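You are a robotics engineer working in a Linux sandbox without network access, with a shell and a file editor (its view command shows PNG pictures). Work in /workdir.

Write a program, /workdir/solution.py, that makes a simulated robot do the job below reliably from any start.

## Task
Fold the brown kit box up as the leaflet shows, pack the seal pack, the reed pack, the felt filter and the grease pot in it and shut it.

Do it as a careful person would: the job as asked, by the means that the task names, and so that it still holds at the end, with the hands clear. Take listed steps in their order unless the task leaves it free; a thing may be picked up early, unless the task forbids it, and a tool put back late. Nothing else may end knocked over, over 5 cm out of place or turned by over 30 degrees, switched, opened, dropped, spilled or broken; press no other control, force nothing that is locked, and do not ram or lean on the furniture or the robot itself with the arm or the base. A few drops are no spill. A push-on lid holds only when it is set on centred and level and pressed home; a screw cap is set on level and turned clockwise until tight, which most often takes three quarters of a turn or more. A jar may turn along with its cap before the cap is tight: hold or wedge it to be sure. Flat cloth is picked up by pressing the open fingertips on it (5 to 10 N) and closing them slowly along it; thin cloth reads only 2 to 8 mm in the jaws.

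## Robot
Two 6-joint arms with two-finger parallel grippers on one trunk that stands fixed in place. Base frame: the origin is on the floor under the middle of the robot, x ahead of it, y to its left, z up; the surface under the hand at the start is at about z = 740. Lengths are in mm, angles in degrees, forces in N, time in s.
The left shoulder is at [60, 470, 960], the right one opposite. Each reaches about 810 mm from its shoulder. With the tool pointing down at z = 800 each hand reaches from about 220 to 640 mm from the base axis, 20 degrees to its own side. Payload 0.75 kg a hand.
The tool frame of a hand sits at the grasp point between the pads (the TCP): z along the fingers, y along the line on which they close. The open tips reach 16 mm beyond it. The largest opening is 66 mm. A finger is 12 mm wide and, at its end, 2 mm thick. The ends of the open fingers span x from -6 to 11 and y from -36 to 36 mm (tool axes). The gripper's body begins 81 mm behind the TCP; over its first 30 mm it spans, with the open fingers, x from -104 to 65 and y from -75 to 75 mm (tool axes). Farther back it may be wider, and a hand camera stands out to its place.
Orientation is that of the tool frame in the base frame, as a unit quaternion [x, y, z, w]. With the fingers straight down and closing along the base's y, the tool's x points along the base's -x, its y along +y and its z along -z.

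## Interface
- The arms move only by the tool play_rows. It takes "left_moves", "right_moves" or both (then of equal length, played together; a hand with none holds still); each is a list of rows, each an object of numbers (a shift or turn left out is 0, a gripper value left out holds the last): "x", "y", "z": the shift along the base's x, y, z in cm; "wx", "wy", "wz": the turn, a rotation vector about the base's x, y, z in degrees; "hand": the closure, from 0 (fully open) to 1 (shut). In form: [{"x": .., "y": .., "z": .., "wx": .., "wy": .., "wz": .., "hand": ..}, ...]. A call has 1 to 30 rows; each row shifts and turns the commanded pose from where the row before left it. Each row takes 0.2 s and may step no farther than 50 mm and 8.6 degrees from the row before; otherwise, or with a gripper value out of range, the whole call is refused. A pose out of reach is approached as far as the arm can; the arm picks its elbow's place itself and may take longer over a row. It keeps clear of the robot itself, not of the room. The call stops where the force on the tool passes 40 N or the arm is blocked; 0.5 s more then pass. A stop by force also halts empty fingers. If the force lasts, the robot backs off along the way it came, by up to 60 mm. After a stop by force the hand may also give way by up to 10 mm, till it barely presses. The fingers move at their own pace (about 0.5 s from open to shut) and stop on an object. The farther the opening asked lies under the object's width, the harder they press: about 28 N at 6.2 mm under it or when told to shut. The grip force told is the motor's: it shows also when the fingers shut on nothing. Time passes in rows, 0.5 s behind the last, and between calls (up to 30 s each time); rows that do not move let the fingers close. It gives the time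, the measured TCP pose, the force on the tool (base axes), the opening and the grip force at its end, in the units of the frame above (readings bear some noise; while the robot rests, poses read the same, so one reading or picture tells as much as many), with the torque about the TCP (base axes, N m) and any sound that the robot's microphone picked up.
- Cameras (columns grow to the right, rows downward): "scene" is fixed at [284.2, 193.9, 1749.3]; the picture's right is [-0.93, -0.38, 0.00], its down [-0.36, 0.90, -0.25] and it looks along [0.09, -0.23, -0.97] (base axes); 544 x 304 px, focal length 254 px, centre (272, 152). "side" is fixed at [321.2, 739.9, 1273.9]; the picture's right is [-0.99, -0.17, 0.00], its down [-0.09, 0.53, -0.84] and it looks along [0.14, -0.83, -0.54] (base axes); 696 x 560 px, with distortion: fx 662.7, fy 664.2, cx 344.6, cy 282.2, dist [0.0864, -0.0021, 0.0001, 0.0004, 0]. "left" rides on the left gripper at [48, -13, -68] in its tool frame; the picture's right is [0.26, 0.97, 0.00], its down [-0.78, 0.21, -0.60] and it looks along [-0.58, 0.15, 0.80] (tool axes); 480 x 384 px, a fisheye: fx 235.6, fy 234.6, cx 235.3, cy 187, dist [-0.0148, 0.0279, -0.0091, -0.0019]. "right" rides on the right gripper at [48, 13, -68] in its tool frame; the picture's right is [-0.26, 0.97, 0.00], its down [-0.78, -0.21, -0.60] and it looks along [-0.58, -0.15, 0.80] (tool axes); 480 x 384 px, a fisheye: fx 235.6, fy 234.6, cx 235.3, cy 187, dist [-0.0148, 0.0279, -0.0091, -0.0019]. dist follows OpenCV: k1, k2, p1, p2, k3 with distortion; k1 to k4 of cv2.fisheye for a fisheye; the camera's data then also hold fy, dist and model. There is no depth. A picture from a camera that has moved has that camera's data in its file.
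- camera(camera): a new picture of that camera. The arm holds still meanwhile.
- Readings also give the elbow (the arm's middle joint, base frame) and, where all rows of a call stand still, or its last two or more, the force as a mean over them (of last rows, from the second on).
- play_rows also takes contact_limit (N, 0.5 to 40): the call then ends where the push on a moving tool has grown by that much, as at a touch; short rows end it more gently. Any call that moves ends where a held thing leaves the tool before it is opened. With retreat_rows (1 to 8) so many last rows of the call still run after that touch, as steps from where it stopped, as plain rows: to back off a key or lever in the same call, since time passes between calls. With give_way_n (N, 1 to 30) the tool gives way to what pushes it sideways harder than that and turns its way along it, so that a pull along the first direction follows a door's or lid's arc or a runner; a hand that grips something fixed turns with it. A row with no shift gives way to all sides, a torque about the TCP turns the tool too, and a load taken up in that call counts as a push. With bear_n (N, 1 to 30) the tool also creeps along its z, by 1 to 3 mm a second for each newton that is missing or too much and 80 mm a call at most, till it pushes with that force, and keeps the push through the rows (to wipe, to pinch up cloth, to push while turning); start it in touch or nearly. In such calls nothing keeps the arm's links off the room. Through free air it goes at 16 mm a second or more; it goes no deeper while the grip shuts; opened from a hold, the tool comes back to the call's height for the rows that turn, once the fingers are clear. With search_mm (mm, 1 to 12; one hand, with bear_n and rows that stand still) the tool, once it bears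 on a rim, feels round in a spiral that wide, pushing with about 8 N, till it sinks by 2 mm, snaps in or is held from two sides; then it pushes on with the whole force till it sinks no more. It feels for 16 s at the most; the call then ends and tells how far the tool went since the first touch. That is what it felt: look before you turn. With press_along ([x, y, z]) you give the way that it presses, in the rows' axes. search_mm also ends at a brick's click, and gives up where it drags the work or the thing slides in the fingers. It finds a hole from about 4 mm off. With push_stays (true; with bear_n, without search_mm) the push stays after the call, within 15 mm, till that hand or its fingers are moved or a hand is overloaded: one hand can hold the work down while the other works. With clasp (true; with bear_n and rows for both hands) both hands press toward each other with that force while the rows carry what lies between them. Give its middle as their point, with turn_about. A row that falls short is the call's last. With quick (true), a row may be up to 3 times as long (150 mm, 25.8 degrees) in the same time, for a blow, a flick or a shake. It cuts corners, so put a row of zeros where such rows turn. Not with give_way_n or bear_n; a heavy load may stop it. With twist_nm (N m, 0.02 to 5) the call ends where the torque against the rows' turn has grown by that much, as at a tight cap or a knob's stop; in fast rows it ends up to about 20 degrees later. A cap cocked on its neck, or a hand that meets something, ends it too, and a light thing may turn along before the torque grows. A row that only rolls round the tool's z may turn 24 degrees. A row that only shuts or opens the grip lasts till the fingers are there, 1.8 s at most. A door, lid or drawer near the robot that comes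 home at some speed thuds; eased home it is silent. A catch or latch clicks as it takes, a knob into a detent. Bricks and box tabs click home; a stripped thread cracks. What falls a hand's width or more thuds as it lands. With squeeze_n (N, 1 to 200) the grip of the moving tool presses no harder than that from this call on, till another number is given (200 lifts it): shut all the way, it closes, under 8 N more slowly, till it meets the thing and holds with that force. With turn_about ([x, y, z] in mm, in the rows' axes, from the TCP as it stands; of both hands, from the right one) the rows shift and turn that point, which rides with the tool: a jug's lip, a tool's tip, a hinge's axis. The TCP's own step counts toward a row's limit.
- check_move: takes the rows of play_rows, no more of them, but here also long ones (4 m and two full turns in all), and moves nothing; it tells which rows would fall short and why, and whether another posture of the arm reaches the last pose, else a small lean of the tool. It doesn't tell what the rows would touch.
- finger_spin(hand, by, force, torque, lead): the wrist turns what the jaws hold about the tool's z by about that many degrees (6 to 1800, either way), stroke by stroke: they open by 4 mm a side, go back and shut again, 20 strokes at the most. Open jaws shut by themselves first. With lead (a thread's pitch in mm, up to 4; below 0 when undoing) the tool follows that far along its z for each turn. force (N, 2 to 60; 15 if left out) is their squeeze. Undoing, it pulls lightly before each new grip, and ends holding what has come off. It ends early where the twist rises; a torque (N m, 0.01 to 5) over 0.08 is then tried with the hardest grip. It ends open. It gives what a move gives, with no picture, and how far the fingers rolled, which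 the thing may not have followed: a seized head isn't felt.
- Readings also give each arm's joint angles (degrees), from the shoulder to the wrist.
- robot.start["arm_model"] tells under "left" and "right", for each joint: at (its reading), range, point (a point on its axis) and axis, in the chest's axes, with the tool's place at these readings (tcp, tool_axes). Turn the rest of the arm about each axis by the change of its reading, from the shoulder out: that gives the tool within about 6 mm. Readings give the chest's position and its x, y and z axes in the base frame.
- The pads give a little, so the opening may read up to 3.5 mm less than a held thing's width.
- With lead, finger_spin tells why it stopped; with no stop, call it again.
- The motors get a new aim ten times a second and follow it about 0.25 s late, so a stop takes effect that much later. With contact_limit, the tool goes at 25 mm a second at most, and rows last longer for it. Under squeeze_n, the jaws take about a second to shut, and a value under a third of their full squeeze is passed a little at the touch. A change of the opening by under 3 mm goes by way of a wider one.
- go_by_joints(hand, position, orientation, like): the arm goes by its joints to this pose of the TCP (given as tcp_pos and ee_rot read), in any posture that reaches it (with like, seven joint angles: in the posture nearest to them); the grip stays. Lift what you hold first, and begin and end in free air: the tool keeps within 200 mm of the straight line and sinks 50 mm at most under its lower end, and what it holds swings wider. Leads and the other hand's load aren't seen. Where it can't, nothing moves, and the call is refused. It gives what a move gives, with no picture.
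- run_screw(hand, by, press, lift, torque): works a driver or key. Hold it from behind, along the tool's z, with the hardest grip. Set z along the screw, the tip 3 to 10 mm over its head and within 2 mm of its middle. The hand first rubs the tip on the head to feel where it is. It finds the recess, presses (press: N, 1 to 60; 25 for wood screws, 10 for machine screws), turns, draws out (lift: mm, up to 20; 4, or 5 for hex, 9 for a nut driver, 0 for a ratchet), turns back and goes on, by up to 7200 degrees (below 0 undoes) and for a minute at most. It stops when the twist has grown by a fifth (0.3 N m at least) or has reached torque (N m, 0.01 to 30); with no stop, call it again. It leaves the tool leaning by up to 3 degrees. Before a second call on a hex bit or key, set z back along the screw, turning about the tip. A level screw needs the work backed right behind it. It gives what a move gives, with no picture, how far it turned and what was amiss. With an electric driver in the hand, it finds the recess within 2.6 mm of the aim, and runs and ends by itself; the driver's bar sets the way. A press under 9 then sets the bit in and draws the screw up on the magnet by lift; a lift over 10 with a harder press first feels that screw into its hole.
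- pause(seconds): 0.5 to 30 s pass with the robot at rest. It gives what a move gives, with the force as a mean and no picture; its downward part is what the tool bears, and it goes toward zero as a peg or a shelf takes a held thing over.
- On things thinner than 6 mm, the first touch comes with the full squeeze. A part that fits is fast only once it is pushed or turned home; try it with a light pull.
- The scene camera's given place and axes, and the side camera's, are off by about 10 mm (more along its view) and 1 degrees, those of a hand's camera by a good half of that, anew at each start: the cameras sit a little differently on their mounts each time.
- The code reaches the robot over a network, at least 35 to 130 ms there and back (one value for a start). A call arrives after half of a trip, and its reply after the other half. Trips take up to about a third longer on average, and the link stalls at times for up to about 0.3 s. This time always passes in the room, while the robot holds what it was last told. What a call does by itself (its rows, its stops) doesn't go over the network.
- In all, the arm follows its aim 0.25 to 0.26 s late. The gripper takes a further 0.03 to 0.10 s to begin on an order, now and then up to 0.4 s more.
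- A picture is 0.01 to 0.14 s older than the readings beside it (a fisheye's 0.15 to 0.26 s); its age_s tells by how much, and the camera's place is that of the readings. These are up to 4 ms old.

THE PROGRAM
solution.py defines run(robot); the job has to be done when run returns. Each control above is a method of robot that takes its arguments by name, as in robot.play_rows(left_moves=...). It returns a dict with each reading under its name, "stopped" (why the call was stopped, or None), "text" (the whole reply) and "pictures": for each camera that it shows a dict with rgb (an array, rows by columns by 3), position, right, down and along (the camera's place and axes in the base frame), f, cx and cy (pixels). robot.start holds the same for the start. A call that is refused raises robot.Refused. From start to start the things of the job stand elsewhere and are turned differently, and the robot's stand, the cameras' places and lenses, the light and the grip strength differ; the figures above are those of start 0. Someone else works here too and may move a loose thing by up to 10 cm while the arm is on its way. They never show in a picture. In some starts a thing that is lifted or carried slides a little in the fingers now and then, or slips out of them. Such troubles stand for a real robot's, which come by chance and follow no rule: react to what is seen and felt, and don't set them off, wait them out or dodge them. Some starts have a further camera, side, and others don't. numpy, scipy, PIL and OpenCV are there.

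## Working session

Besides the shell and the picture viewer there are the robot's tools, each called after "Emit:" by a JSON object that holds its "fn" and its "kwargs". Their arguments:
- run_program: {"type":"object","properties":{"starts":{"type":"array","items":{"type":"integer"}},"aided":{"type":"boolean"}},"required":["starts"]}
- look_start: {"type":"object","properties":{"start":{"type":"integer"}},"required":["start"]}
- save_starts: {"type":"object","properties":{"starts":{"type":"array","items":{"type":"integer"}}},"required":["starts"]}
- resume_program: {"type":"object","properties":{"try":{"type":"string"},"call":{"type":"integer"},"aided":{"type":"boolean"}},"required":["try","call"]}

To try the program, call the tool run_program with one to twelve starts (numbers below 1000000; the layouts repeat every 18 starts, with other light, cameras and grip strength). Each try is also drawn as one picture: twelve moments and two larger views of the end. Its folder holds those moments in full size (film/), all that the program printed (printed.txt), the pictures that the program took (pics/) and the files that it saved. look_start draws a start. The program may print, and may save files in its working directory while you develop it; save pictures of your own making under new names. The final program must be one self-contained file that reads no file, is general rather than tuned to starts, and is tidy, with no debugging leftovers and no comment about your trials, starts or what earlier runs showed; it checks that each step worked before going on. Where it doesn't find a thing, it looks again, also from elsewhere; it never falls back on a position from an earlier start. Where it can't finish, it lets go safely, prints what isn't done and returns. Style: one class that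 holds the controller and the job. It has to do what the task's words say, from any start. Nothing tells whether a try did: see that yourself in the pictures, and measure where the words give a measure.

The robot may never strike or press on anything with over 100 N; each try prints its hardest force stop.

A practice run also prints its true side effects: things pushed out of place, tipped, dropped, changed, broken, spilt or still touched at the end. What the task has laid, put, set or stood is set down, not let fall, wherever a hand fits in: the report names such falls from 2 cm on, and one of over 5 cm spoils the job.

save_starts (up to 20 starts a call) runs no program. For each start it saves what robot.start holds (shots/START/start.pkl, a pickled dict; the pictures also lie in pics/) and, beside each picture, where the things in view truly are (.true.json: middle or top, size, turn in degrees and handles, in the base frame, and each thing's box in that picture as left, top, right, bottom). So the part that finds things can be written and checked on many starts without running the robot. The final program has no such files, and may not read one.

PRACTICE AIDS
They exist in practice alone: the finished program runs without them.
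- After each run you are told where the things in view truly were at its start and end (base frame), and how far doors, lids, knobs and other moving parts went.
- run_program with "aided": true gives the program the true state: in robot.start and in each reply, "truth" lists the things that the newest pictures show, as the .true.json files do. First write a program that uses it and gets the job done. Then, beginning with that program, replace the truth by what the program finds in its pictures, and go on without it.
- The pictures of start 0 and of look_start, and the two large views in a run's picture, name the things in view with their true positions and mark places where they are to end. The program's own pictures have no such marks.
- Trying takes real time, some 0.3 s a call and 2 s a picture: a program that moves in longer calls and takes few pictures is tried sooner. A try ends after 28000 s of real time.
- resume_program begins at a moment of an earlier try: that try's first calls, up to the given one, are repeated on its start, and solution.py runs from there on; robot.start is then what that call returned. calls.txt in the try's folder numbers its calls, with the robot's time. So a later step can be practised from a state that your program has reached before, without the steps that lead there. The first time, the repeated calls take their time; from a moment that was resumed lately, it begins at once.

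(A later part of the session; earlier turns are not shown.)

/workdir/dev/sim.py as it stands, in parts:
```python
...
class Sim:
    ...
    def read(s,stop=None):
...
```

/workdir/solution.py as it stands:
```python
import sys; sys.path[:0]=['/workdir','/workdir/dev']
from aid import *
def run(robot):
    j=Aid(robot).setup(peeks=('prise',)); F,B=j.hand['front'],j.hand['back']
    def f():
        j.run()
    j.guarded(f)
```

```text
truly, at the start (base frame, mm): brown kit box middle [457.0, -41.0, 741.0], turned -4.0 degrees; seal pack middle [570.0, 359.0, 750.0], turned 47.0 degrees; brown kit box inside top [457.0, -39.0, 743.0], turned -4.0 degrees; reed pack middle [418.0, 416.0, 749.0], turned -150.0 degrees; felt filter middle [558.0, -342.0, 750.0], turned 20.0 degrees; grease pot middle [337.0, -329.0, 750.0], turned 101.0 degrees; brown kit box left front ear middle [332.0, -141.0, 741.0], turned to -0.0 degrees (shut 90.0, open 0.0); brown kit box left side middle [339.0, -33.0, 741.0], turned to 0.0 degrees (shut 90.0, open 0.0); brown kit box front wall middle [450.0, -149.0, 741.0], turned to -0.0 degrees (shut 90.0, open 0.0); brown kit box wall top middle [448.0, -179.0, 741.0], turned to -0.0 degrees (shut 90.0, open 0.0); brown kit box inner wall middle [446.0, -208.0, 741.0], turned to -0.0 degrees (shut 90.0, open 0.0); brown kit box left back ear middle [346.0, 74.0, 741.0], turned to 0.0 degrees (shut 90.0, open 0.0); brown kit box left lid wing middle [364.0, 180.0, 741.0], turned to 0.0 degrees (shut 90.0, open 0.0); brown kit box back wall middle [464.0, 67.0, 741.0], turned to -0.0 degrees (shut 90.0, open 0.0); brown kit box right front ear middle [568.0, -156.0, 741.0], turned to -0.0 degrees (shut 90.0, open 0.0); brown kit box right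 side middle [575.0, -49.0, 741.0], turned to 0.0 degrees (shut 90.0, open 0.0)
truly, at the end (base frame, mm): brown kit box middle [435.0, -67.0, 741.0], turned -1.0 degrees; seal pack middle [407.0, -91.0, 753.0], turned 89.0 degrees; brown kit box inside top [435.0, -65.0, 743.0], turned -1.0 degrees; reed pack middle [475.0, -93.0, 752.0], turned -89.0 degrees; felt filter middle [478.0, -27.0, 753.0], turned 109.0 degrees; grease pot middle [416.0, -28.0, 753.0], turned -169.0 degrees; brown kit box wall top middle [434.0, -145.0, 794.0], turned to 94.2 degrees (shut 90.0, open 0.0); brown kit box left front ear middle [373.0, -145.0, 768.0], turned to 89.6 degrees (shut 90.0, open 0.0); brown kit box front wall middle [434.0, -149.0, 768.0], turned to 89.5 degrees (shut 90.0, open 0.0); brown kit box inner wall middle [434.0, -142.0, 768.0], turned to 85.0 degrees (shut 90.0, open 0.0); brown kit box lid flap middle [434.0, -137.0, 771.0], turned to 87.0 degrees (shut 90.0, open 0.0); brown kit box right front ear middle [496.0, -146.0, 768.0], turned to 89.6 degrees (shut 90.0, open 0.0)
truly, parts that move: brown kit box left front ear turns from 90 (shut) to 0 (open) degrees: -0 at the start, -66.7 to 141.7 on the way, 89.6 at the end; brown kit box left side turns from 90 (shut) to 0 (open) degrees: 0 at the start, 0 to 157.3 on the way, 90.7 at the end; brown kit box front wall turns from 90 (shut) to 0 (open) degrees: -0 at the start, -0.8 to 90.9 on the way, 89.5 at the end; brown kit box wall top turns from 90 (shut) to 0 (open) degrees: -0 at the start, -0 to 97.2 on the way, 94.2 at the end; brown kit box inner wall turns from 90 (shut) to 0 (open) degrees: -0 at the start, -0 to 108.7 on the way, 85 at the end; brown kit box left back ear turns from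 90 (shut) to 0 (open) degrees: 0 at the start, -64.1 to 144.6 on the way, 89.5 at the end; brown kit box left lid wing turns from 90 (shut) to 0 (open) degrees: 0 at the start, 0 to 165.6 on the way, 93.9 at the end; brown kit box back wall turns from 90 (shut) to 0 (open) degrees: -0 at the start, -0.1 to 90.5 on the way, 87.7 at the end

start 123: the program ran to its end; ended at 1407 s after 600 calls; force stops 0; side effects: none; picture: runs/090_start123/film.png
truly, at the start (base frame, mm): brown kit box middle [470.0, 69.0, 741.0], turned -178.0 degrees; seal pack middle [543.0, 387.0, 750.0], turned -98.0 degrees; brown kit box inside top [470.0, 68.0, 743.0], turned -178.0 degrees; reed pack middle [656.0, 502.0, 749.0], turned -177.0 degrees; felt filter middle [705.0, -195.0, 750.0], turned 151.0 degrees; grease pot middle [441.0, -320.0, 750.0], turned -157.0 degrees; brown kit box right front ear middle [348.0, 173.0, 741.0], turned to -0.0 degrees (shut 90.0, open 0.0); brown kit box wall top middle [465.0, 208.0, 741.0], turned to -0.0 degrees (shut 90.0, open 0.0); brown kit box front wall middle [466.0, 178.0, 741.0], turned to -0.0 degrees (shut 90.0, open 0.0); brown kit box inner wall middle [464.0, 237.0, 741.0], turned to -0.0 degrees (shut 90.0, open 0.0); brown kit box right side middle [351.0, 66.0, 741.0], turned to 0.0 degrees (shut 90.0, open 0.0); brown kit box right back ear middle [355.0, -42.0, 741.0], turned to 0.0 degrees (shut 90.0, open 0.0); brown kit box right lid wing middle [369.0, -148.0, 741.0], turned to 0.0 degrees (shut 90.0, open 0.0); brown kit box back wall middle [473.0, -39.0, 741.0], turned to -0.0 degrees (shut 90.0, open 0.0); brown kit box lid middle [476.0, -142.0, 741.0], turned to 0.0 degrees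 (shut 90.0, open 0.0); brown kit box left front ear middle [584.0, 181.0, 741.0], turned to -0.0 degrees (shut 90.0, open 0.0)
truly, at the end (base frame, mm): brown kit box middle [423.0, 64.0, 741.0], turned -180.0 degrees; seal pack middle [452.0, 88.0, 753.0], turned 90.0 degrees; brown kit box inside top [423.0, 62.0, 743.0], turned -180.0 degrees; reed pack middle [384.0, 90.0, 752.0], turned 90.0 degrees; felt filter middle [385.0, 21.0, 753.0], turned 64.0 degrees; grease pot middle [449.0, 21.0, 753.0], turned 116.0 degrees; brown kit box wall top middle [423.0, 142.0, 794.0], turned to 93.8 degrees (shut 90.0, open 0.0); brown kit box right front ear middle [361.0, 142.0, 767.0], turned to 89.6 degrees (shut 90.0, open 0.0); brown kit box front wall middle [423.0, 145.0, 768.0], turned to 89.5 degrees (shut 90.0, open 0.0); brown kit box inner wall middle [423.0, 138.0, 768.0], turned to 85.5 degrees (shut 90.0, open 0.0); brown kit box lid flap middle [423.0, 134.0, 771.0], turned to 87.0 degrees (shut 90.0, open 0.0); brown kit box left front ear middle [485.0, 142.0, 768.0], turned to 89.6 degrees (shut 90.0, open 0.0)
truly, parts that move: brown kit box right front ear turns from 90 (shut) to 0 (open) degrees: -0 at the start, -59.6 to 145.4 on the way, 89.6 at the end; brown kit box wall top turns from 90 (shut) to 0 (open) degrees: -0 at the start, -0.7 to 94.4 on the way, 93.8 at the end; brown kit box front wall turns from 90 (shut) to 0 (open) degrees: -0 at the start, -1.3 to 90.5 on the way, 89.5 at the end; brown kit box inner wall turns from 90 (shut) to 0 (open) degrees: -0 at the start, -0 to 109.6 on the way, 85.5 at the end; brown kit box right side turns from 90 (shut) to 0 (open) degrees: 0 at the start, 0 to 155.1 on the way, 91.1 at the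 end; brown kit box right back ear turns from 90 (shut) to 0 (open) degrees: 0 at the start, -59.5 to 146 on the way, 89.5 at the end; brown kit box right lid wing turns from 90 (shut) to 0 (open) degrees: 0 at the start, 0 to 161.1 on the way, 93.8 at the end; brown kit box back wall turns from 90 (shut) to 0 (open) degrees: -0 at the start, -1.2 to 90.5 on the way, 87.7 at the end

start 126: the program ran to its end; ended at 1404 s after 609 calls; force stops 0; side effects: none; picture: runs/090_start126/film.png
truly, at the start (base frame, mm): brown kit box middle [449.0, 33.0, 741.0], turned 168.0 degrees; seal pack middle [344.0, 286.0, 750.0], turned -65.0 degrees; brown kit box inside top [448.0, 31.0, 743.0], turned 168.0 degrees; reed pack middle [499.0, 286.0, 749.0], turned -170.0 degrees; felt filter middle [575.0, -433.0, 750.0], turned 25.0 degrees; grease pot middle [417.0, -387.0, 750.0], turned -102.0 degrees; brown kit box right front ear middle [355.0, 162.0, 741.0], turned to -0.0 degrees (shut 90.0, open 0.0); brown kit box right side middle [333.0, 56.0, 741.0], turned to 0.0 degrees (shut 90.0, open 0.0); brown kit box right lid wing middle [300.0, -156.0, 741.0], turned to 0.0 degrees (shut 90.0, open 0.0); brown kit box right back ear middle [311.0, -49.0, 741.0], turned to 0.0 degrees (shut 90.0, open 0.0); brown kit box lid middle [406.0, -174.0, 741.0], turned to 0.0 degrees (shut 90.0, open 0.0); brown kit box front wall middle [470.0, 139.0, 741.0], turned to -0.0 degrees (shut 90.0, open 0.0); brown kit box wall top middle [476.0, 168.0, 741.0], turned to -0.0 degrees (shut 90.0, open 0.0); brown kit box back wall middle [427.0, -74.0, 741.0], turned to -0.0 degrees (shut 90.0, open 0.0); brown kit box inner wall middle [482.0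, 197.0, 741.0], turned to -0.0 degrees (shut 90.0, open 0.0); brown kit box lid flap middle [386.0, -271.0, 741.0], turned to 0.0 degrees (shut 90.0, open 0.0)
truly, at the end (base frame, mm): brown kit box middle [425.0, 66.0, 741.0], turned -180.0 degrees; seal pack middle [453.0, 89.0, 753.0], turned -86.0 degrees; brown kit box inside top [425.0, 64.0, 743.0], turned -180.0 degrees; reed pack middle [385.0, 97.0, 752.0], turned 91.0 degrees; felt filter middle [389.0, 25.0, 753.0], turned -64.0 degrees; grease pot middle [449.0, 26.0, 753.0], turned 167.0 degrees; brown kit box wall top middle [425.0, 144.0, 794.0], turned to 93.8 degrees (shut 90.0, open 0.0); brown kit box right front ear middle [363.0, 144.0, 767.0], turned to 89.6 degrees (shut 90.0, open 0.0); brown kit box front wall middle [425.0, 147.0, 768.0], turned to 89.5 degrees (shut 90.0, open 0.0); brown kit box inner wall middle [425.0, 140.0, 768.0], turned to 85.4 degrees (shut 90.0, open 0.0); brown kit box lid flap middle [425.0, 136.0, 771.0], turned to 86.8 degrees (shut 90.0, open 0.0); brown kit box left front ear middle [487.0, 144.0, 768.0], turned to 89.6 degrees (shut 90.0, open 0.0)
truly, parts that move: brown kit box right front ear turns from 90 (shut) to 0 (open) degrees: -0 at the start, -62.2 to 145.4 on the way, 89.6 at the end; brown kit box right side turns from 90 (shut) to 0 (open) degrees: 0 at the start, 0 to 155.9 on the way, 91.1 at the end; brown kit box right lid wing turns from 90 (shut) to 0 (open) degrees: 0 at the start, 0 to 162.1 on the way, 93.9 at the end; brown kit box right back ear turns from 90 (shut) to 0 (open) degrees: 0 at the start, -62.1 to 146.1 on the way, 89.5 at the end; brown kit box lid turns from 90 (shut) to 0 (open) degrees: 0 at the start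, -1.4 to 93 on the way, 93 at the end; brown kit box front wall turns from 90 (shut) to 0 (open) degrees: -0 at the start, -0.2 to 91.1 on the way, 89.5 at the end; brown kit box wall top turns from 90 (shut) to 0 (open) degrees: -0 at the start, -0 to 97.7 on the way, 93.8 at the end; brown kit box back wall turns from 90 (shut) to 0 (open) degrees: -0 at the start, -0.1 to 90.5 on the way, 87.7 at the end
```

```bash
cd /workdir; ./Q 090
```

```text
100: DONE;
104: DONE;
107: DONE;
109: DONE;
112: shut:1100 bring_box:846 check_unmoved:801 # 549;shut the lid: the box has been moved;DONE;
113: DONE;
114: DONE;
115: DONE;
116: DONE;
117: DONE;
123: DONE;
126: DONE;
```

```bash
cd /workdir && cp kit.py tmp/ctx11/kit5.py; ./T 090 112 536 556 | cut -c1-140; grep -h 'PRINT Trying' runs/0[6-9]*/log.txt | sed -E 's/@ PRINT Trying to //; s/stopped in row [0-9]+ \((left|right) hand\)//; s/\(the readings.*//; s/-?[0-9]+ degrees//' | cut -c1-110 | sort | uniq -c | sort -rn | head -30; find . -iname '*leaf*' | head
```

```text
#536 travel:632 F [469 -46 221] e [-0.7 0.8 0.6] f [-0 8 1] g65.6
#537 travel:632 B [-27 -7 142] e [-1.7 2.8 1.9] f [-13 -9 -2] g66.0
#540 rise:625 B [-27 -8 222] e [-2 1.4 2.3] f [-15 -11 -5] g66.0
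#542 travel:632 B [-472 -31 221] e [-1.6 4 0.8] f [-0 8 -1] g66.0
#543 travel:632 F [25 -9 140] e [-0.1 1.4 0.5] f [13 -9 -2] g65.6
 thing 545 seal pack [357 29 1] [-4 0 0] [13 0]
 thing 545 reed pack [357.5 -39.5 0 ] [-4.5 -1.5 0 ] [12 0]
 thing 545 felt filter [422.5 -44.5 0 ] [-3.5 -1.5 9 ] [13 0]
 thing 545 grease pot [420.5 21 0 ] [-1.5 0 53 ] [13 0]
@18 #545 1250s shut the lid
#546 travel:632 B [-473 -32 221] e [-2.1 2.5 0.8] f [1 5 -1] g66.0
#547 travel:632 F [-1 -76 97] e [-1.2 2.2 7.2] f [-5 3 3] g39.6
#548 travel:634 F [1 -78 74] e [0.9 -0.1 -1.3] f [2 -1 2] g39.6
@ at shut:1100 bring_box:846 check_unmoved:801 # 549
@ PRINT Trying to shut the lid: the box has been moved
#550 let_go:496 F [-7 -102 107] e [-1.3 -0.5 2 ] f [1 0 -5] g39.6
#551 rise:625 F [-4 -103 215] e [1.6 -1.1 2.9] f [1 -2 -5] g39.6
#553 look_at_box:768 B [-189 3 222] e [-2.6 1.8 2.4] f [-7 -8 -2] g0.0
#553 look_at_box:768 F [183 -10 220] e [-0.1 0.7 0.5] f [-7 9 2] g0.0
@ box [383 -2 -90] [-3.5 -1.4 -0 ]
     41 roll the front wall in: the front wall stands at 
     23 roll the front wall in: the tabs did not click
     15 fold the near wing: a move was stopped: : the force on the tool passed its limit at 40 N 
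      8 fold the near wing: the near wing stands at 
      7 roll the front wall in: a move was stopped: : the force on the tool passed its limit at 40 N 
      7 make room on the bench: no hand can get at the felt filter
      7 fold the flap: the flap stands at 
      5 shut the lid: a move was stopped: : the force on the tool passed its limit at 40 N 
      3 fold up one side: a move was stopped: : the force on the tool passed its limit at 40 N 
      3 fold the near wing: the fingertip slips off the near wing
      2 shut the lid: the back wall stands at 
      2 roll the front wall in: a move was stopped: : the force on the tool passed its limit at 42 N 
      2 roll the front wall in: a move was stopped: : the force on the tool passed its limit at 41 N 
      2 fold up one side: the fingertip slips off the near side
      1 shut the lid: the box has been moved
      1 roll the front wall in: the fingertip slips off the inner wall
      1 roll the front wall in: the box has been moved
      1 make room on the bench: the felt filter does not keep its place
      1 fold the near wing: a move was stopped: : the force on the tool passed its limit at 42 N 
```

```bash
cd /workdir && cmp kit.py tmp/ctx11/kit5.py && cp kit.py solution.py && wc solution.py && python3 -c "import ast;ast.parse(open('solution.py').read())" && grep -n "open(\|np.load\|pickle\|imwrite\|\.save(" solution.py; head -40 solution.py
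```

```text
 1321  8390 68572 solution.py
"""Fold the kit box, pack four things in it and shut it.

The hand cameras and the joint readings are first calibrated on the flat blank. Each fold is then made by one hand
while the other holds the box, is overbent and held against the card's spring-back, and is checked by fitting a model
of the box to new pictures. Lengths are in mm, angles in degrees and forces in N.
"""
import re
from collections import Counter, namedtuple
from functools import lru_cache, partial
from itertools import product
from types import SimpleNamespace

import cv2
import numpy as np
from scipy.ndimage import map_coordinates
from scipy.optimize import least_squares
from scipy.spatial.transform import Rotation

# ---------------------------------------------------------------- the arms
BENCH = 740.0
U, V, UP = np.eye(3)
HANDS = {"left": 1, "right": -1}
SHOULDER = {hand: np.array([60.0, 470.0 * s, 960.0]) for hand, s in HANDS.items()}
UPPER_ARM, FOREARM, HAND = np.array([60.0, 0.0, 300.0]), 300.0, 199.8
TIP = np.array([2.0, 0.0, 16.0])                    # middle of the fingertips, tool frame
OPEN = 66.0
FLARE = 22.0  # slope of a finger's back
JOINT_MIN = np.array([-175, -104, 15, -175, -105, -175])
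JOINT_MAX = np.array([175, 70, 178, 175, 126, 175])
GIVE = np.array([0.29, 0.158, 0.175, 0.95, 0.33, 0.27])  # degrees per N m
SAG = np.array([0, 0.2, 0.13, 0.4, 0.2, 0])  # the same under the arm's own weight
DRAG = np.array([0.1, 0.38, 0.5, 0.17, 0.2, 0.2])  # degrees by which friction holds a joint back
DRAG_PER_LOAD = np.array([0, 0.11, 0, 0, 0, 0])
STAND = np.array([(210.0, y, z) for y in range(-600, 601, 15) for z in (790, 815, 840)])  # front of the arms' base plate

Pose = namedtuple("Pose", "tip axes gap push", defaults=[np.zeros(3)])


def sin(degrees):
    return np.sin(np.radians(degrees))
```

Emit:
{"fn": "run_program", "kwargs": {"starts": [200,201,202,203,204,205,206,207,208,209,210,211], "aided": false}}

```text
start 200: the program ran to its end; ended at 1463 s after 619 calls; force stops 0; side effects: none; picture: runs/091_start200/film.png
truly, at the start (base frame, mm): brown kit box middle [423.0, 137.0, 741.0], turned 15.0 degrees; seal pack middle [637.0, 420.0, 750.0], turned 41.0 degrees; brown kit box inside top [423.0, 138.0, 743.0], turned 15.0 degrees; reed pack middle [538.0, 430.0, 749.0], turned -24.0 degrees; felt filter middle [304.0, -209.0, 750.0], turned -97.0 degrees; grease pot middle [460.0, -230.0, 750.0], turned 149.0 degrees; brown kit box lid middle [368.0, 341.0, 741.0], turned to 0.0 degrees (shut 90.0, open 0.0); brown kit box right lid wing middle [470.0, 372.0, 741.0], turned to 0.0 degrees (shut 90.0, open 0.0); brown kit box back wall middle [395.0, 241.0, 741.0], turned to -0.0 degrees (shut 90.0, open 0.0); brown kit box lid flap middle [342.0, 435.0, 741.0], turned to 0.0 degrees (shut 90.0, open 0.0); brown kit box left lid wing middle [263.0, 315.0, 741.0], turned to 0.0 degrees (shut 90.0, open 0.0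); brown kit box left front ear middle [338.0, 2.0, 741.0], turned to -0.0 degrees (shut 90.0, open 0.0); brown kit box right back ear middle [509.0, 272.0, 741.0], turned to 0.0 degrees (shut 90.0, open 0.0); brown kit box left back ear middle [281.0, 209.0, 741.0], turned to 0.0 degrees (shut 90.0, open 0.0); brown kit box left side middle [309.0, 106.0, 741.0], turned to 0.0 degrees (shut 90.0, open 0.0); brown kit box wall top middle [460.0, 3.0, 741.0], turned to -0.0 degrees (shut 90.0, open 0.0)
truly, at the end (base frame, mm): brown kit box middle [435.0, -64.0, 741.0], turned -1.0 degrees; seal pack middle [405.0, -91.0, 753.0], turned 89.0 degrees; brown kit box inside top [435.0, -63.0, 743.0], turned -1.0 degrees; reed pack middle [472.0, -95.0, 752.0], turned 90.0 degrees; felt filter middle [475.0, -23.0, 753.0], turned -10.0 degrees; grease pot middle [416.0, -25.0, 753.0], turned -121.0 degrees; brown kit box wall top middle [435.0, -143.0, 794.0], turned to 93.9 degrees (shut 90.0, open 0.0); brown kit box left front ear middle [373.0, -142.0, 768.0], turned to 89.6 degrees (shut 90.0, open 0.0); brown kit box front wall middle [435.0, -146.0, 768.0], turned to 89.5 degrees (shut 90.0, open 0.0); brown kit box inner wall middle [435.0, -139.0, 768.0], turned to 85.3 degrees (shut 90.0, open 0.0); brown kit box lid flap middle [435.0, -135.0, 773.0], turned to 87.6 degrees (shut 90.0, open 0.0); brown kit box right front ear middle [497.0, -143.0, 768.0], turned to 89.6 degrees (shut 90.0, open 0.0)
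truly, parts that move: brown kit box lid turns from 90 (shut) to 0 (open) degrees: 0 at the start, -0.9 to 92.1 on the way, 92.1 at the end; brown kit box right lid wing turns from 90 (shut) to 0 (open) degrees: 0 at the start, 0 to 164.2 on the way, 98 at the end; brown kit box back wall turns from 90 (shut) to 0 (open) degrees: -0 at the start, -0.3 to 90.5 on the way, 87.6 at the end; brown kit box lid flap turns from 90 (shut) to 0 (open) degrees: 0 at the start, 0 to 124.6 on the way, 87.6 at the end; brown kit box left lid wing turns from 90 (shut) to 0 (open) degrees: 0 at the start, 0 to 162.3 on the way, 93.5 at the end; brown kit box left front ear turns from 90 (shut) to 0 (open) degrees: -0 at the start, -56.5 to 145.7 on the way, 89.6 at the end; brown kit box right back ear turns from 90 (shut) to 0 (open) degrees: 0 at the start, -63.4 to 142.7 on the way, 89.5 at the end; brown kit box left back ear turns from 90 (shut) to 0 (open) degrees: 0 at the start, -56.4 to 147 on the way, 89.5 at the end
The box is folded, packed and shut.

start 201: the program ran to its end; ended at 1910 s after 786 calls; force stops 3, the hardest at 40 N; side effects: none; picture: runs/091_start201/film.png
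truly, at the start (base frame, mm): brown kit box middle [424.0, -60.0, 741.0], turned 18.0 degrees; seal pack middle [586.0, 332.0, 750.0], turned 160.0 degrees; brown kit box inside top [424.0, -58.0, 743.0], turned 18.0 degrees; reed pack middle [347.0, 329.0, 749.0], turned 14.0 degrees; felt filter middle [335.0, -308.0, 750.0], turned 102.0 degrees; grease pot middle [501.0, -331.0, 750.0], turned -69.0 degrees; brown kit box lid middle [359.0, 141.0, 741.0], turned to -0.0 degrees (shut 90.0, open 0.0); brown kit box left lid wing middle [256.0, 111.0, 741.0], turned to 0.0 degrees (shut 90.0, open 0.0); brown kit box back wall middle [391.0, 43.0, 741.0], turned to -0.0 degrees (shut 90.0, open 0.0); brown kit box left back ear middle [279.0, 6.0, 741.0], turned to 0.0 degrees (shut 90.0, open 0.0); brown kit box lid flap middle [329.0, 235.0, 741.0], turned to 0.0 degrees (shut 90.0, open 0.0); brown kit box right lid wing middle [460.0, 177.0, 741.0], turned to 0.0 degrees (shut 90.0, open 0.0); brown kit box right back ear middle [503.0, 79.0, 741.0], turned to 0.0 degrees (shut 90.0, open 0.0); brown kit box left side middle [312.0, -96.0, 741.0], turned to 0.0 degrees (shut 90.0, open 0.0); brown kit box left front ear middle [345.0, -199.0, 741.0], turned to -0.0 degrees (shut 90.0, open 0.0); brown kit box right side middle [537.0, -24.0, 741.0], turned to -0.0 degrees (shut 90.0, open 0.0)
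truly, at the end (base frame, mm): brown kit box middle [427.0, -70.0, 741.0], turned -1.0 degrees; seal pack middle [397.0, -96.0, 753.0], turned -91.0 degrees; brown kit box inside top [427.0, -68.0, 743.0], turned -1.0 degrees; reed pack middle [464.0, -98.0, 752.0], turned 89.0 degrees; felt filter middle [467.0, -33.0, 753.0], turned -169.0 degrees; grease pot middle [408.0, -33.0, 753.0], turned 20.0 degrees; brown kit box wall top middle [425.0, -149.0, 794.0], turned to 93.8 degrees (shut 90.0, open 0.0); brown kit box left front ear middle [363.0, -147.0, 768.0], turned to 89.6 degrees (shut 90.0, open 0.0); brown kit box front wall middle [425.0, -152.0, 768.0], turned to 89.5 degrees (shut 90.0, open 0.0); brown kit box inner wall middle [425.0, -145.0, 768.0], turned to 85.5 degrees (shut 90.0, open 0.0); brown kit box lid flap middle [425.0, -140.0, 771.0], turned to 86.8 degrees (shut 90.0, open 0.0); brown kit box right front ear middle [487.0, -150.0, 768.0], turned to 89.6 degrees (shut 90.0, open 0.0)
truly, parts that move: brown kit box lid turns from 90 (shut) to 0 (open) degrees: -0 at the start, -0.8 to 93 on the way, 93 at the end; brown kit box left lid wing turns from 90 (shut) to 0 (open) degrees: 0 at the start, 0 to 158.1 on the way, 94 at the end; brown kit box back wall turns from 90 (shut) to 0 (open) degrees: -0 at the start, -0.1 to 90.5 on the way, 87.7 at the end; brown kit box left back ear turns from 90 (shut) to 0 (open) degrees: 0 at the start, -53.6 to 145.4 on the way, 89.5 at the end; brown kit box lid flap turns from 90 (shut) to 0 (open) degrees: 0 at the start, 0 to 123.4 on the way, 86.8 at the end; brown kit box right lid wing turns from 90 (shut) to 0 (open) degrees: 0 at the start, 0 to 164.1 on the way, 97.9 at the end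; brown kit box right back ear turns from 90 (shut) to 0 (open) degrees: 0 at the start, -70.4 to 144.1 on the way, 89.5 at the end; brown kit box left side turns from 90 (shut) to 0 (open) degrees: 0 at the start, 0 to 153.3 on the way, 90.7 at the end
Trying to fold up one side: a move was stopped: stopped in row 14 (right hand): the force on the tool passed its limit at 40 N (the readings are from after the stop); the commanded pose is now the measured one
Trying to roll the front wall in: the inner wall stands at 1 degrees
Trying to fold the near wing: a move was stopped: stopped in row 10 (left hand): the force on the tool passed its limit at 40 N (the readings are from after the stop); the commanded pose is now the measured one
Trying to fold the near wing: a move was stopped: stopped in row 11 (left hand): the force on the tool passed its limit at 40 N (the readings are from after the stop); the commanded pose is now the measured one
Trying to fold the near wing: the near wing stands at 10 degrees
Trying to fold the near wing: the near wing stands at 8 degrees
Trying to fold the near wing: the near wing stands at 21 degrees
The box is folded, packed and shut.

start 202: the program ran to its end; ended at 1364 s after 570 calls; force stops 0; side effects: none; picture: runs/091_start202/film.png
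truly, at the start (base frame, mm): brown kit box middle [447.0, -84.0, 741.0], turned -6.0 degrees; seal pack middle [585.0, 364.0, 750.0], turned 155.0 degrees; brown kit box inside top [447.0, -82.0, 743.0], turned -6.0 degrees; reed pack middle [652.0, 276.0, 749.0], turned 4.0 degrees; felt filter middle [620.0, -360.0, 750.0], turned 171.0 degrees; grease pot middle [415.0, -458.0, 750.0], turned 122.0 degrees; brown kit box front wall middle [435.0, -191.0, 741.0], turned to -0.0 degrees (shut 90.0, open 0.0); brown kit box left front ear middle [318.0, -178.0, 741.0], turned to -0.0 degrees (shut 90.0, open 0.0); brown kit box wall top middle [431.0, -221.0, 741.0], turned to -0.0 degrees (shut 90.0, open 0.0); brown kit box left lid wing middle [364.0, 141.0, 741.0], turned to 0.0 degrees (shut 90.0, open 0.0); brown kit box inner wall middle [428.0, -250.0, 741.0], turned to -0.0 degrees (shut 90.0, open 0.0); brown kit box left back ear middle [341.0, 36.0, 741.0], turned to 0.0 degrees (shut 90.0, open 0.0); brown kit box left side middle [329.0, -71.0, 741.0], turned to 0.0 degrees (shut 90.0, open 0.0); brown kit box lid middle [470.0, 126.0, 741.0], turned to 0.0 degrees (shut 90.0, open 0.0); brown kit box back wall middle [459.0, 24.0, 741.0], turned to -0.0 degrees (shut 90.0, open 0.0); brown kit box right front ear middle [552.0, -204.0, 741.0], turned to -0.0 degrees (shut 90.0, open 0.0)
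truly, at the end (base frame, mm): brown kit box middle [436.0, -65.0, 741.0], turned 0.0 degrees; seal pack middle [407.0, -89.0, 753.0], turned -89.0 degrees; brown kit box inside top [436.0, -64.0, 743.0], turned 0.0 degrees; reed pack middle [475.0, -89.0, 752.0], turned 90.0 degrees; felt filter middle [477.0, -24.0, 753.0], turned -99.0 degrees; grease pot middle [414.0, -26.0, 753.0], turned -145.0 degrees; brown kit box wall top middle [436.0, -144.0, 794.0], turned to 94.3 degrees (shut 90.0, open 0.0); brown kit box left front ear middle [374.0, -144.0, 768.0], turned to 89.6 degrees (shut 90.0, open 0.0); brown kit box front wall middle [436.0, -147.0, 768.0], turned to 89.5 degrees (shut 90.0, open 0.0); brown kit box inner wall middle [436.0, -140.0, 768.0], turned to 84.9 degrees (shut 90.0, open 0.0); brown kit box lid flap middle [436.0, -136.0, 771.0], turned to 86.7 degrees (shut 90.0, open 0.0); brown kit box right front ear middle [498.0, -144.0, 768.0], turned to 89.6 degrees (shut 90.0, open 0.0)
truly, parts that move: brown kit box front wall turns from 90 (shut) to 0 (open) degrees: -0 at the start, -1 to 90.9 on the way, 89.5 at the end; brown kit box left front ear turns from 90 (shut) to 0 (open) degrees: -0 at the start, -65.2 to 144.4 on the way, 89.6 at the end; brown kit box wall top turns from 90 (shut) to 0 (open) degrees: -0 at the start, -0 to 97.5 on the way, 94.3 at the end; brown kit box left lid wing turns from 90 (shut) to 0 (open) degrees: 0 at the start, 0 to 159.1 on the way, 93.3 at the end; brown kit box inner wall turns from 90 (shut) to 0 (open) degrees: -0 at the start, -0 to 109.3 on the way, 84.9 at the end; brown kit box left back ear turns from 90 (shut) to 0 (open) degrees: 0 at the start, -64.6 to 145.7 on the way,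 89.5 at the end; brown kit box left side turns from 90 (shut) to 0 (open) degrees: 0 at the start, 0 to 156.8 on the way, 89.9 at the end; brown kit box lid turns from 90 (shut) to 0 (open) degrees: 0 at the start, -1.1 to 93 on the way, 93 at the end
The box is folded, packed and shut.

start 203: the program ran to its end; ended at 1357 s after 572 calls; force stops 0; side effects: none; picture: runs/091_start203/film.png
truly, at the start (base frame, mm): brown kit box middle [411.0, -28.0, 741.0], turned -20.0 degrees; seal pack middle [407.0, 456.0, 750.0], turned -9.0 degrees; brown kit box inside top [412.0, -26.0, 743.0], turned -20.0 degrees; reed pack middle [360.0, 333.0, 749.0], turned 130.0 degrees; felt filter middle [503.0, -375.0, 750.0], turned -106.0 degrees; grease pot middle [436.0, -300.0, 750.0], turned 111.0 degrees; brown kit box left lid wing middle [385.0, 211.0, 741.0], turned to 0.0 degrees (shut 90.0, open 0.0); brown kit box left back ear middle [338.0, 114.0, 741.0], turned to 0.0 degrees (shut 90.0, open 0.0); brown kit box lid middle [485.0, 170.0, 741.0], turned to 0.0 degrees (shut 90.0, open 0.0); brown kit box left front ear middle [263.0, -87.0, 741.0], turned to -0.0 degrees (shut 90.0, open 0.0); brown kit box back wall middle [449.0, 74.0, 741.0], turned to -0.0 degrees (shut 90.0, open 0.0); brown kit box lid flap middle [519.0, 263.0, 741.0], turned to 0.0 degrees (shut 90.0, open 0.0); brown kit box wall top middle [363.0, -157.0, 741.0], turned to -0.0 degrees (shut 90.0, open 0.0); brown kit box front wall middle [373.0, -129.0, 741.0], turned to -0.0 degrees (shut 90.0, open 0.0); brown kit box inner wall middle [353.0, -185.0, 741.0], turned to -0.0 degrees (shut 90.0, open 0.0); brown kit box left side middle [300.0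, 14.0, 741.0], turned to 0.0 degrees (shut 90.0, open 0.0)
truly, at the end (base frame, mm): brown kit box middle [437.0, -70.0, 741.0], turned -1.0 degrees; seal pack middle [406.0, -99.0, 753.0], turned 89.0 degrees; brown kit box inside top [437.0, -68.0, 743.0], turned -1.0 degrees; reed pack middle [475.0, -99.0, 752.0], turned -91.0 degrees; felt filter middle [476.0, -33.0, 753.0], turned -16.0 degrees; grease pot middle [416.0, -34.0, 753.0], turned -162.0 degrees; brown kit box wall top middle [435.0, -149.0, 794.0], turned to 94.4 degrees (shut 90.0, open 0.0); brown kit box left front ear middle [373.0, -147.0, 767.0], turned to 89.6 degrees (shut 90.0, open 0.0); brown kit box front wall middle [435.0, -152.0, 768.0], turned to 89.5 degrees (shut 90.0, open 0.0); brown kit box inner wall middle [435.0, -145.0, 768.0], turned to 84.8 degrees (shut 90.0, open 0.0); brown kit box lid flap middle [435.0, -140.0, 774.0], turned to 87.9 degrees (shut 90.0, open 0.0); brown kit box right front ear middle [497.0, -150.0, 768.0], turned to 89.6 degrees (shut 90.0, open 0.0)
truly, parts that move: brown kit box left lid wing turns from 90 (shut) to 0 (open) degrees: 0 at the start, 0 to 165.3 on the way, 94.2 at the end; brown kit box left back ear turns from 90 (shut) to 0 (open) degrees: 0 at the start, -53.4 to 146.3 on the way, 89.5 at the end; brown kit box lid turns from 90 (shut) to 0 (open) degrees: 0 at the start, -0.7 to 92 on the way, 91.8 at the end; brown kit box left front ear turns from 90 (shut) to 0 (open) degrees: -0 at the start, -53.5 to 146.8 on the way, 89.6 at the end; brown kit box back wall turns from 90 (shut) to 0 (open) degrees: -0 at the start, -0.6 to 90.5 on the way, 87.6 at the end; brown kit box lid flap turns from 90 (shut) to 0 (open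) degrees: 0 at the start, 0 to 131.8 on the way, 87.9 at the end; brown kit box wall top turns from 90 (shut) to 0 (open) degrees: -0 at the start, -0.7 to 96.9 on the way, 94.4 at the end; brown kit box front wall turns from 90 (shut) to 0 (open) degrees: -0 at the start, -0.1 to 90.7 on the way, 89.5 at the end
The box is folded, packed and shut.

start 204: the program ran to its end; ended at 1386 s after 563 calls; force stops 0; side effects: none; picture: runs/091_start204/film.png
truly, at the start (base frame, mm): brown kit box middle [435.0, 17.0, 741.0], turned -9.0 degrees; seal pack middle [593.0, 388.0, 750.0], turned 161.0 degrees; brown kit box inside top [436.0, 19.0, 743.0], turned -9.0 degrees; reed pack middle [331.0, 405.0, 749.0], turned 2.0 degrees; felt filter middle [650.0, -237.0, 750.0], turned 84.0 degrees; grease pot middle [589.0, -352.0, 750.0], turned -14.0 degrees; brown kit box lid flap middle [482.0, 323.0, 741.0], turned to 0.0 degrees (shut 90.0, open 0.0); brown kit box lid middle [467.0, 226.0, 741.0], turned to 0.0 degrees (shut 90.0, open 0.0); brown kit box left lid wing middle [361.0, 245.0, 741.0], turned to 0.0 degrees (shut 90.0, open 0.0); brown kit box right lid wing middle [574.0, 213.0, 741.0], turned to 0.0 degrees (shut 90.0, open 0.0); brown kit box left front ear middle [303.0, -72.0, 741.0], turned to -0.0 degrees (shut 90.0, open 0.0); brown kit box back wall middle [452.0, 124.0, 741.0], turned to -0.0 degrees (shut 90.0, open 0.0); brown kit box inner wall middle [410.0, -149.0, 741.0], turned to -0.0 degrees (shut 90.0, open 0.0); brown kit box wall top middle [415.0, -120.0, 741.0], turned to -0.0 degrees (shut 90.0, open 0.0); brown kit box front wall middle [419.0, -90.0, 741.0], turned to -0.0 degrees (shut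 90.0, open 0.0); brown kit box left back ear middle [335.0, 141.0, 741.0], turned to 0.0 degrees (shut 90.0, open 0.0)
truly, at the end (base frame, mm): brown kit box middle [426.0, -72.0, 741.0], turned -1.0 degrees; seal pack middle [396.0, -98.0, 753.0], turned -92.0 degrees; brown kit box inside top [427.0, -70.0, 743.0], turned -1.0 degrees; reed pack middle [464.0, -99.0, 752.0], turned 89.0 degrees; felt filter middle [469.0, -31.0, 753.0], turned -158.0 degrees; grease pot middle [408.0, -29.0, 753.0], turned 75.0 degrees; brown kit box wall top middle [425.0, -151.0, 794.0], turned to 92.3 degrees (shut 90.0, open 0.0); brown kit box left front ear middle [363.0, -149.0, 767.0], turned to 89.6 degrees (shut 90.0, open 0.0); brown kit box front wall middle [425.0, -154.0, 768.0], turned to 89.5 degrees (shut 90.0, open 0.0); brown kit box inner wall middle [425.0, -147.0, 768.0], turned to 86.9 degrees (shut 90.0, open 0.0); brown kit box lid flap middle [425.0, -142.0, 772.0], turned to 87.1 degrees (shut 90.0, open 0.0); brown kit box right front ear middle [487.0, -152.0, 768.0], turned to 89.6 degrees (shut 90.0, open 0.0)
truly, parts that move: brown kit box lid flap turns from 90 (shut) to 0 (open) degrees: 0 at the start, 0 to 126.2 on the way, 87.1 at the end; brown kit box lid turns from 90 (shut) to 0 (open) degrees: 0 at the start, -1 to 92.6 on the way, 92.6 at the end; brown kit box left lid wing turns from 90 (shut) to 0 (open) degrees: 0 at the start, 0 to 160.6 on the way, 93.2 at the end; brown kit box right lid wing turns from 90 (shut) to 0 (open) degrees: 0 at the start, 0 to 163.8 on the way, 97.8 at the end; brown kit box left front ear turns from 90 (shut) to 0 (open) degrees: -0 at the start, -40.4 to 142.7 on the way, 89.6 at the end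; brown kit box back wall turns from 90 (shut) to 0 (open) degrees: -0 at the start, -0.6 to 90.5 on the way, 87.6 at the end; brown kit box inner wall turns from 90 (shut) to 0 (open) degrees: -0 at the start, -0 to 109.9 on the way, 86.9 at the end; brown kit box wall top turns from 90 (shut) to 0 (open) degrees: -0 at the start, -0.7 to 95.8 on the way, 92.3 at the end
The box is folded, packed and shut.

start 205: the program ran to its end; ended at 1439 s after 593 calls; force stops 0; side effects: none; picture: runs/091_start205/film.png
truly, at the start (base frame, mm): brown kit box middle [435.0, -75.0, 741.0], turned 10.0 degrees; seal pack middle [564.0, 282.0, 750.0], turned 82.0 degrees; brown kit box inside top [435.0, -73.0, 743.0], turned 10.0 degrees; reed pack middle [446.0, 356.0, 749.0], turned -64.0 degrees; felt filter middle [305.0, -371.0, 750.0], turned -73.0 degrees; grease pot middle [277.0, -253.0, 750.0], turned -39.0 degrees; brown kit box left lid wing middle [290.0, 117.0, 741.0], turned to 0.0 degrees (shut 90.0, open 0.0); brown kit box lid middle [396.0, 133.0, 741.0], turned to 0.0 degrees (shut 90.0, open 0.0); brown kit box back wall middle [415.0, 32.0, 741.0], turned to -0.0 degrees (shut 90.0, open 0.0); brown kit box left back ear middle [299.0, 10.0, 741.0], turned to 0.0 degrees (shut 90.0, open 0.0); brown kit box lid flap middle [379.0, 230.0, 741.0], turned to 0.0 degrees (shut 90.0, open 0.0); brown kit box right lid wing middle [501.0, 156.0, 741.0], turned to 0.0 degrees (shut 90.0, open 0.0); brown kit box left side middle [319.0, -96.0, 741.0], turned to 0.0 degrees (shut 90.0, open 0.0); brown kit box right back ear middle [531.0, 52.0, 741.0], turned to 0.0 degrees (shut 90.0, open 0.0); brown kit box right side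 middle [551.0, -53.0, 741.0], turned to 0.0 degrees (shut 90.0, open 0.0); brown kit box left front ear middle [338.0, -202.0, 741.0], turned to -0.0 degrees (shut 90.0, open 0.0)
truly, at the end (base frame, mm): brown kit box middle [425.0, -71.0, 741.0], turned -1.0 degrees; seal pack middle [398.0, -93.0, 753.0], turned 87.0 degrees; brown kit box inside top [425.0, -69.0, 743.0], turned -1.0 degrees; reed pack middle [465.0, -95.0, 752.0], turned 90.0 degrees; felt filter middle [468.0, -35.0, 753.0], turned 16.0 degrees; grease pot middle [406.0, -36.0, 753.0], turned 50.0 degrees; brown kit box wall top middle [424.0, -149.0, 794.0], turned to 93.5 degrees (shut 90.0, open 0.0); brown kit box left front ear middle [362.0, -148.0, 768.0], turned to 89.6 degrees (shut 90.0, open 0.0); brown kit box front wall middle [423.0, -152.0, 768.0], turned to 89.5 degrees (shut 90.0, open 0.0); brown kit box inner wall middle [424.0, -145.0, 768.0], turned to 85.7 degrees (shut 90.0, open 0.0); brown kit box lid flap middle [424.0, -141.0, 768.0], turned to 85.7 degrees (shut 90.0, open 0.0); brown kit box right front ear middle [486.0, -150.0, 768.0], turned to 89.6 degrees (shut 90.0, open 0.0)
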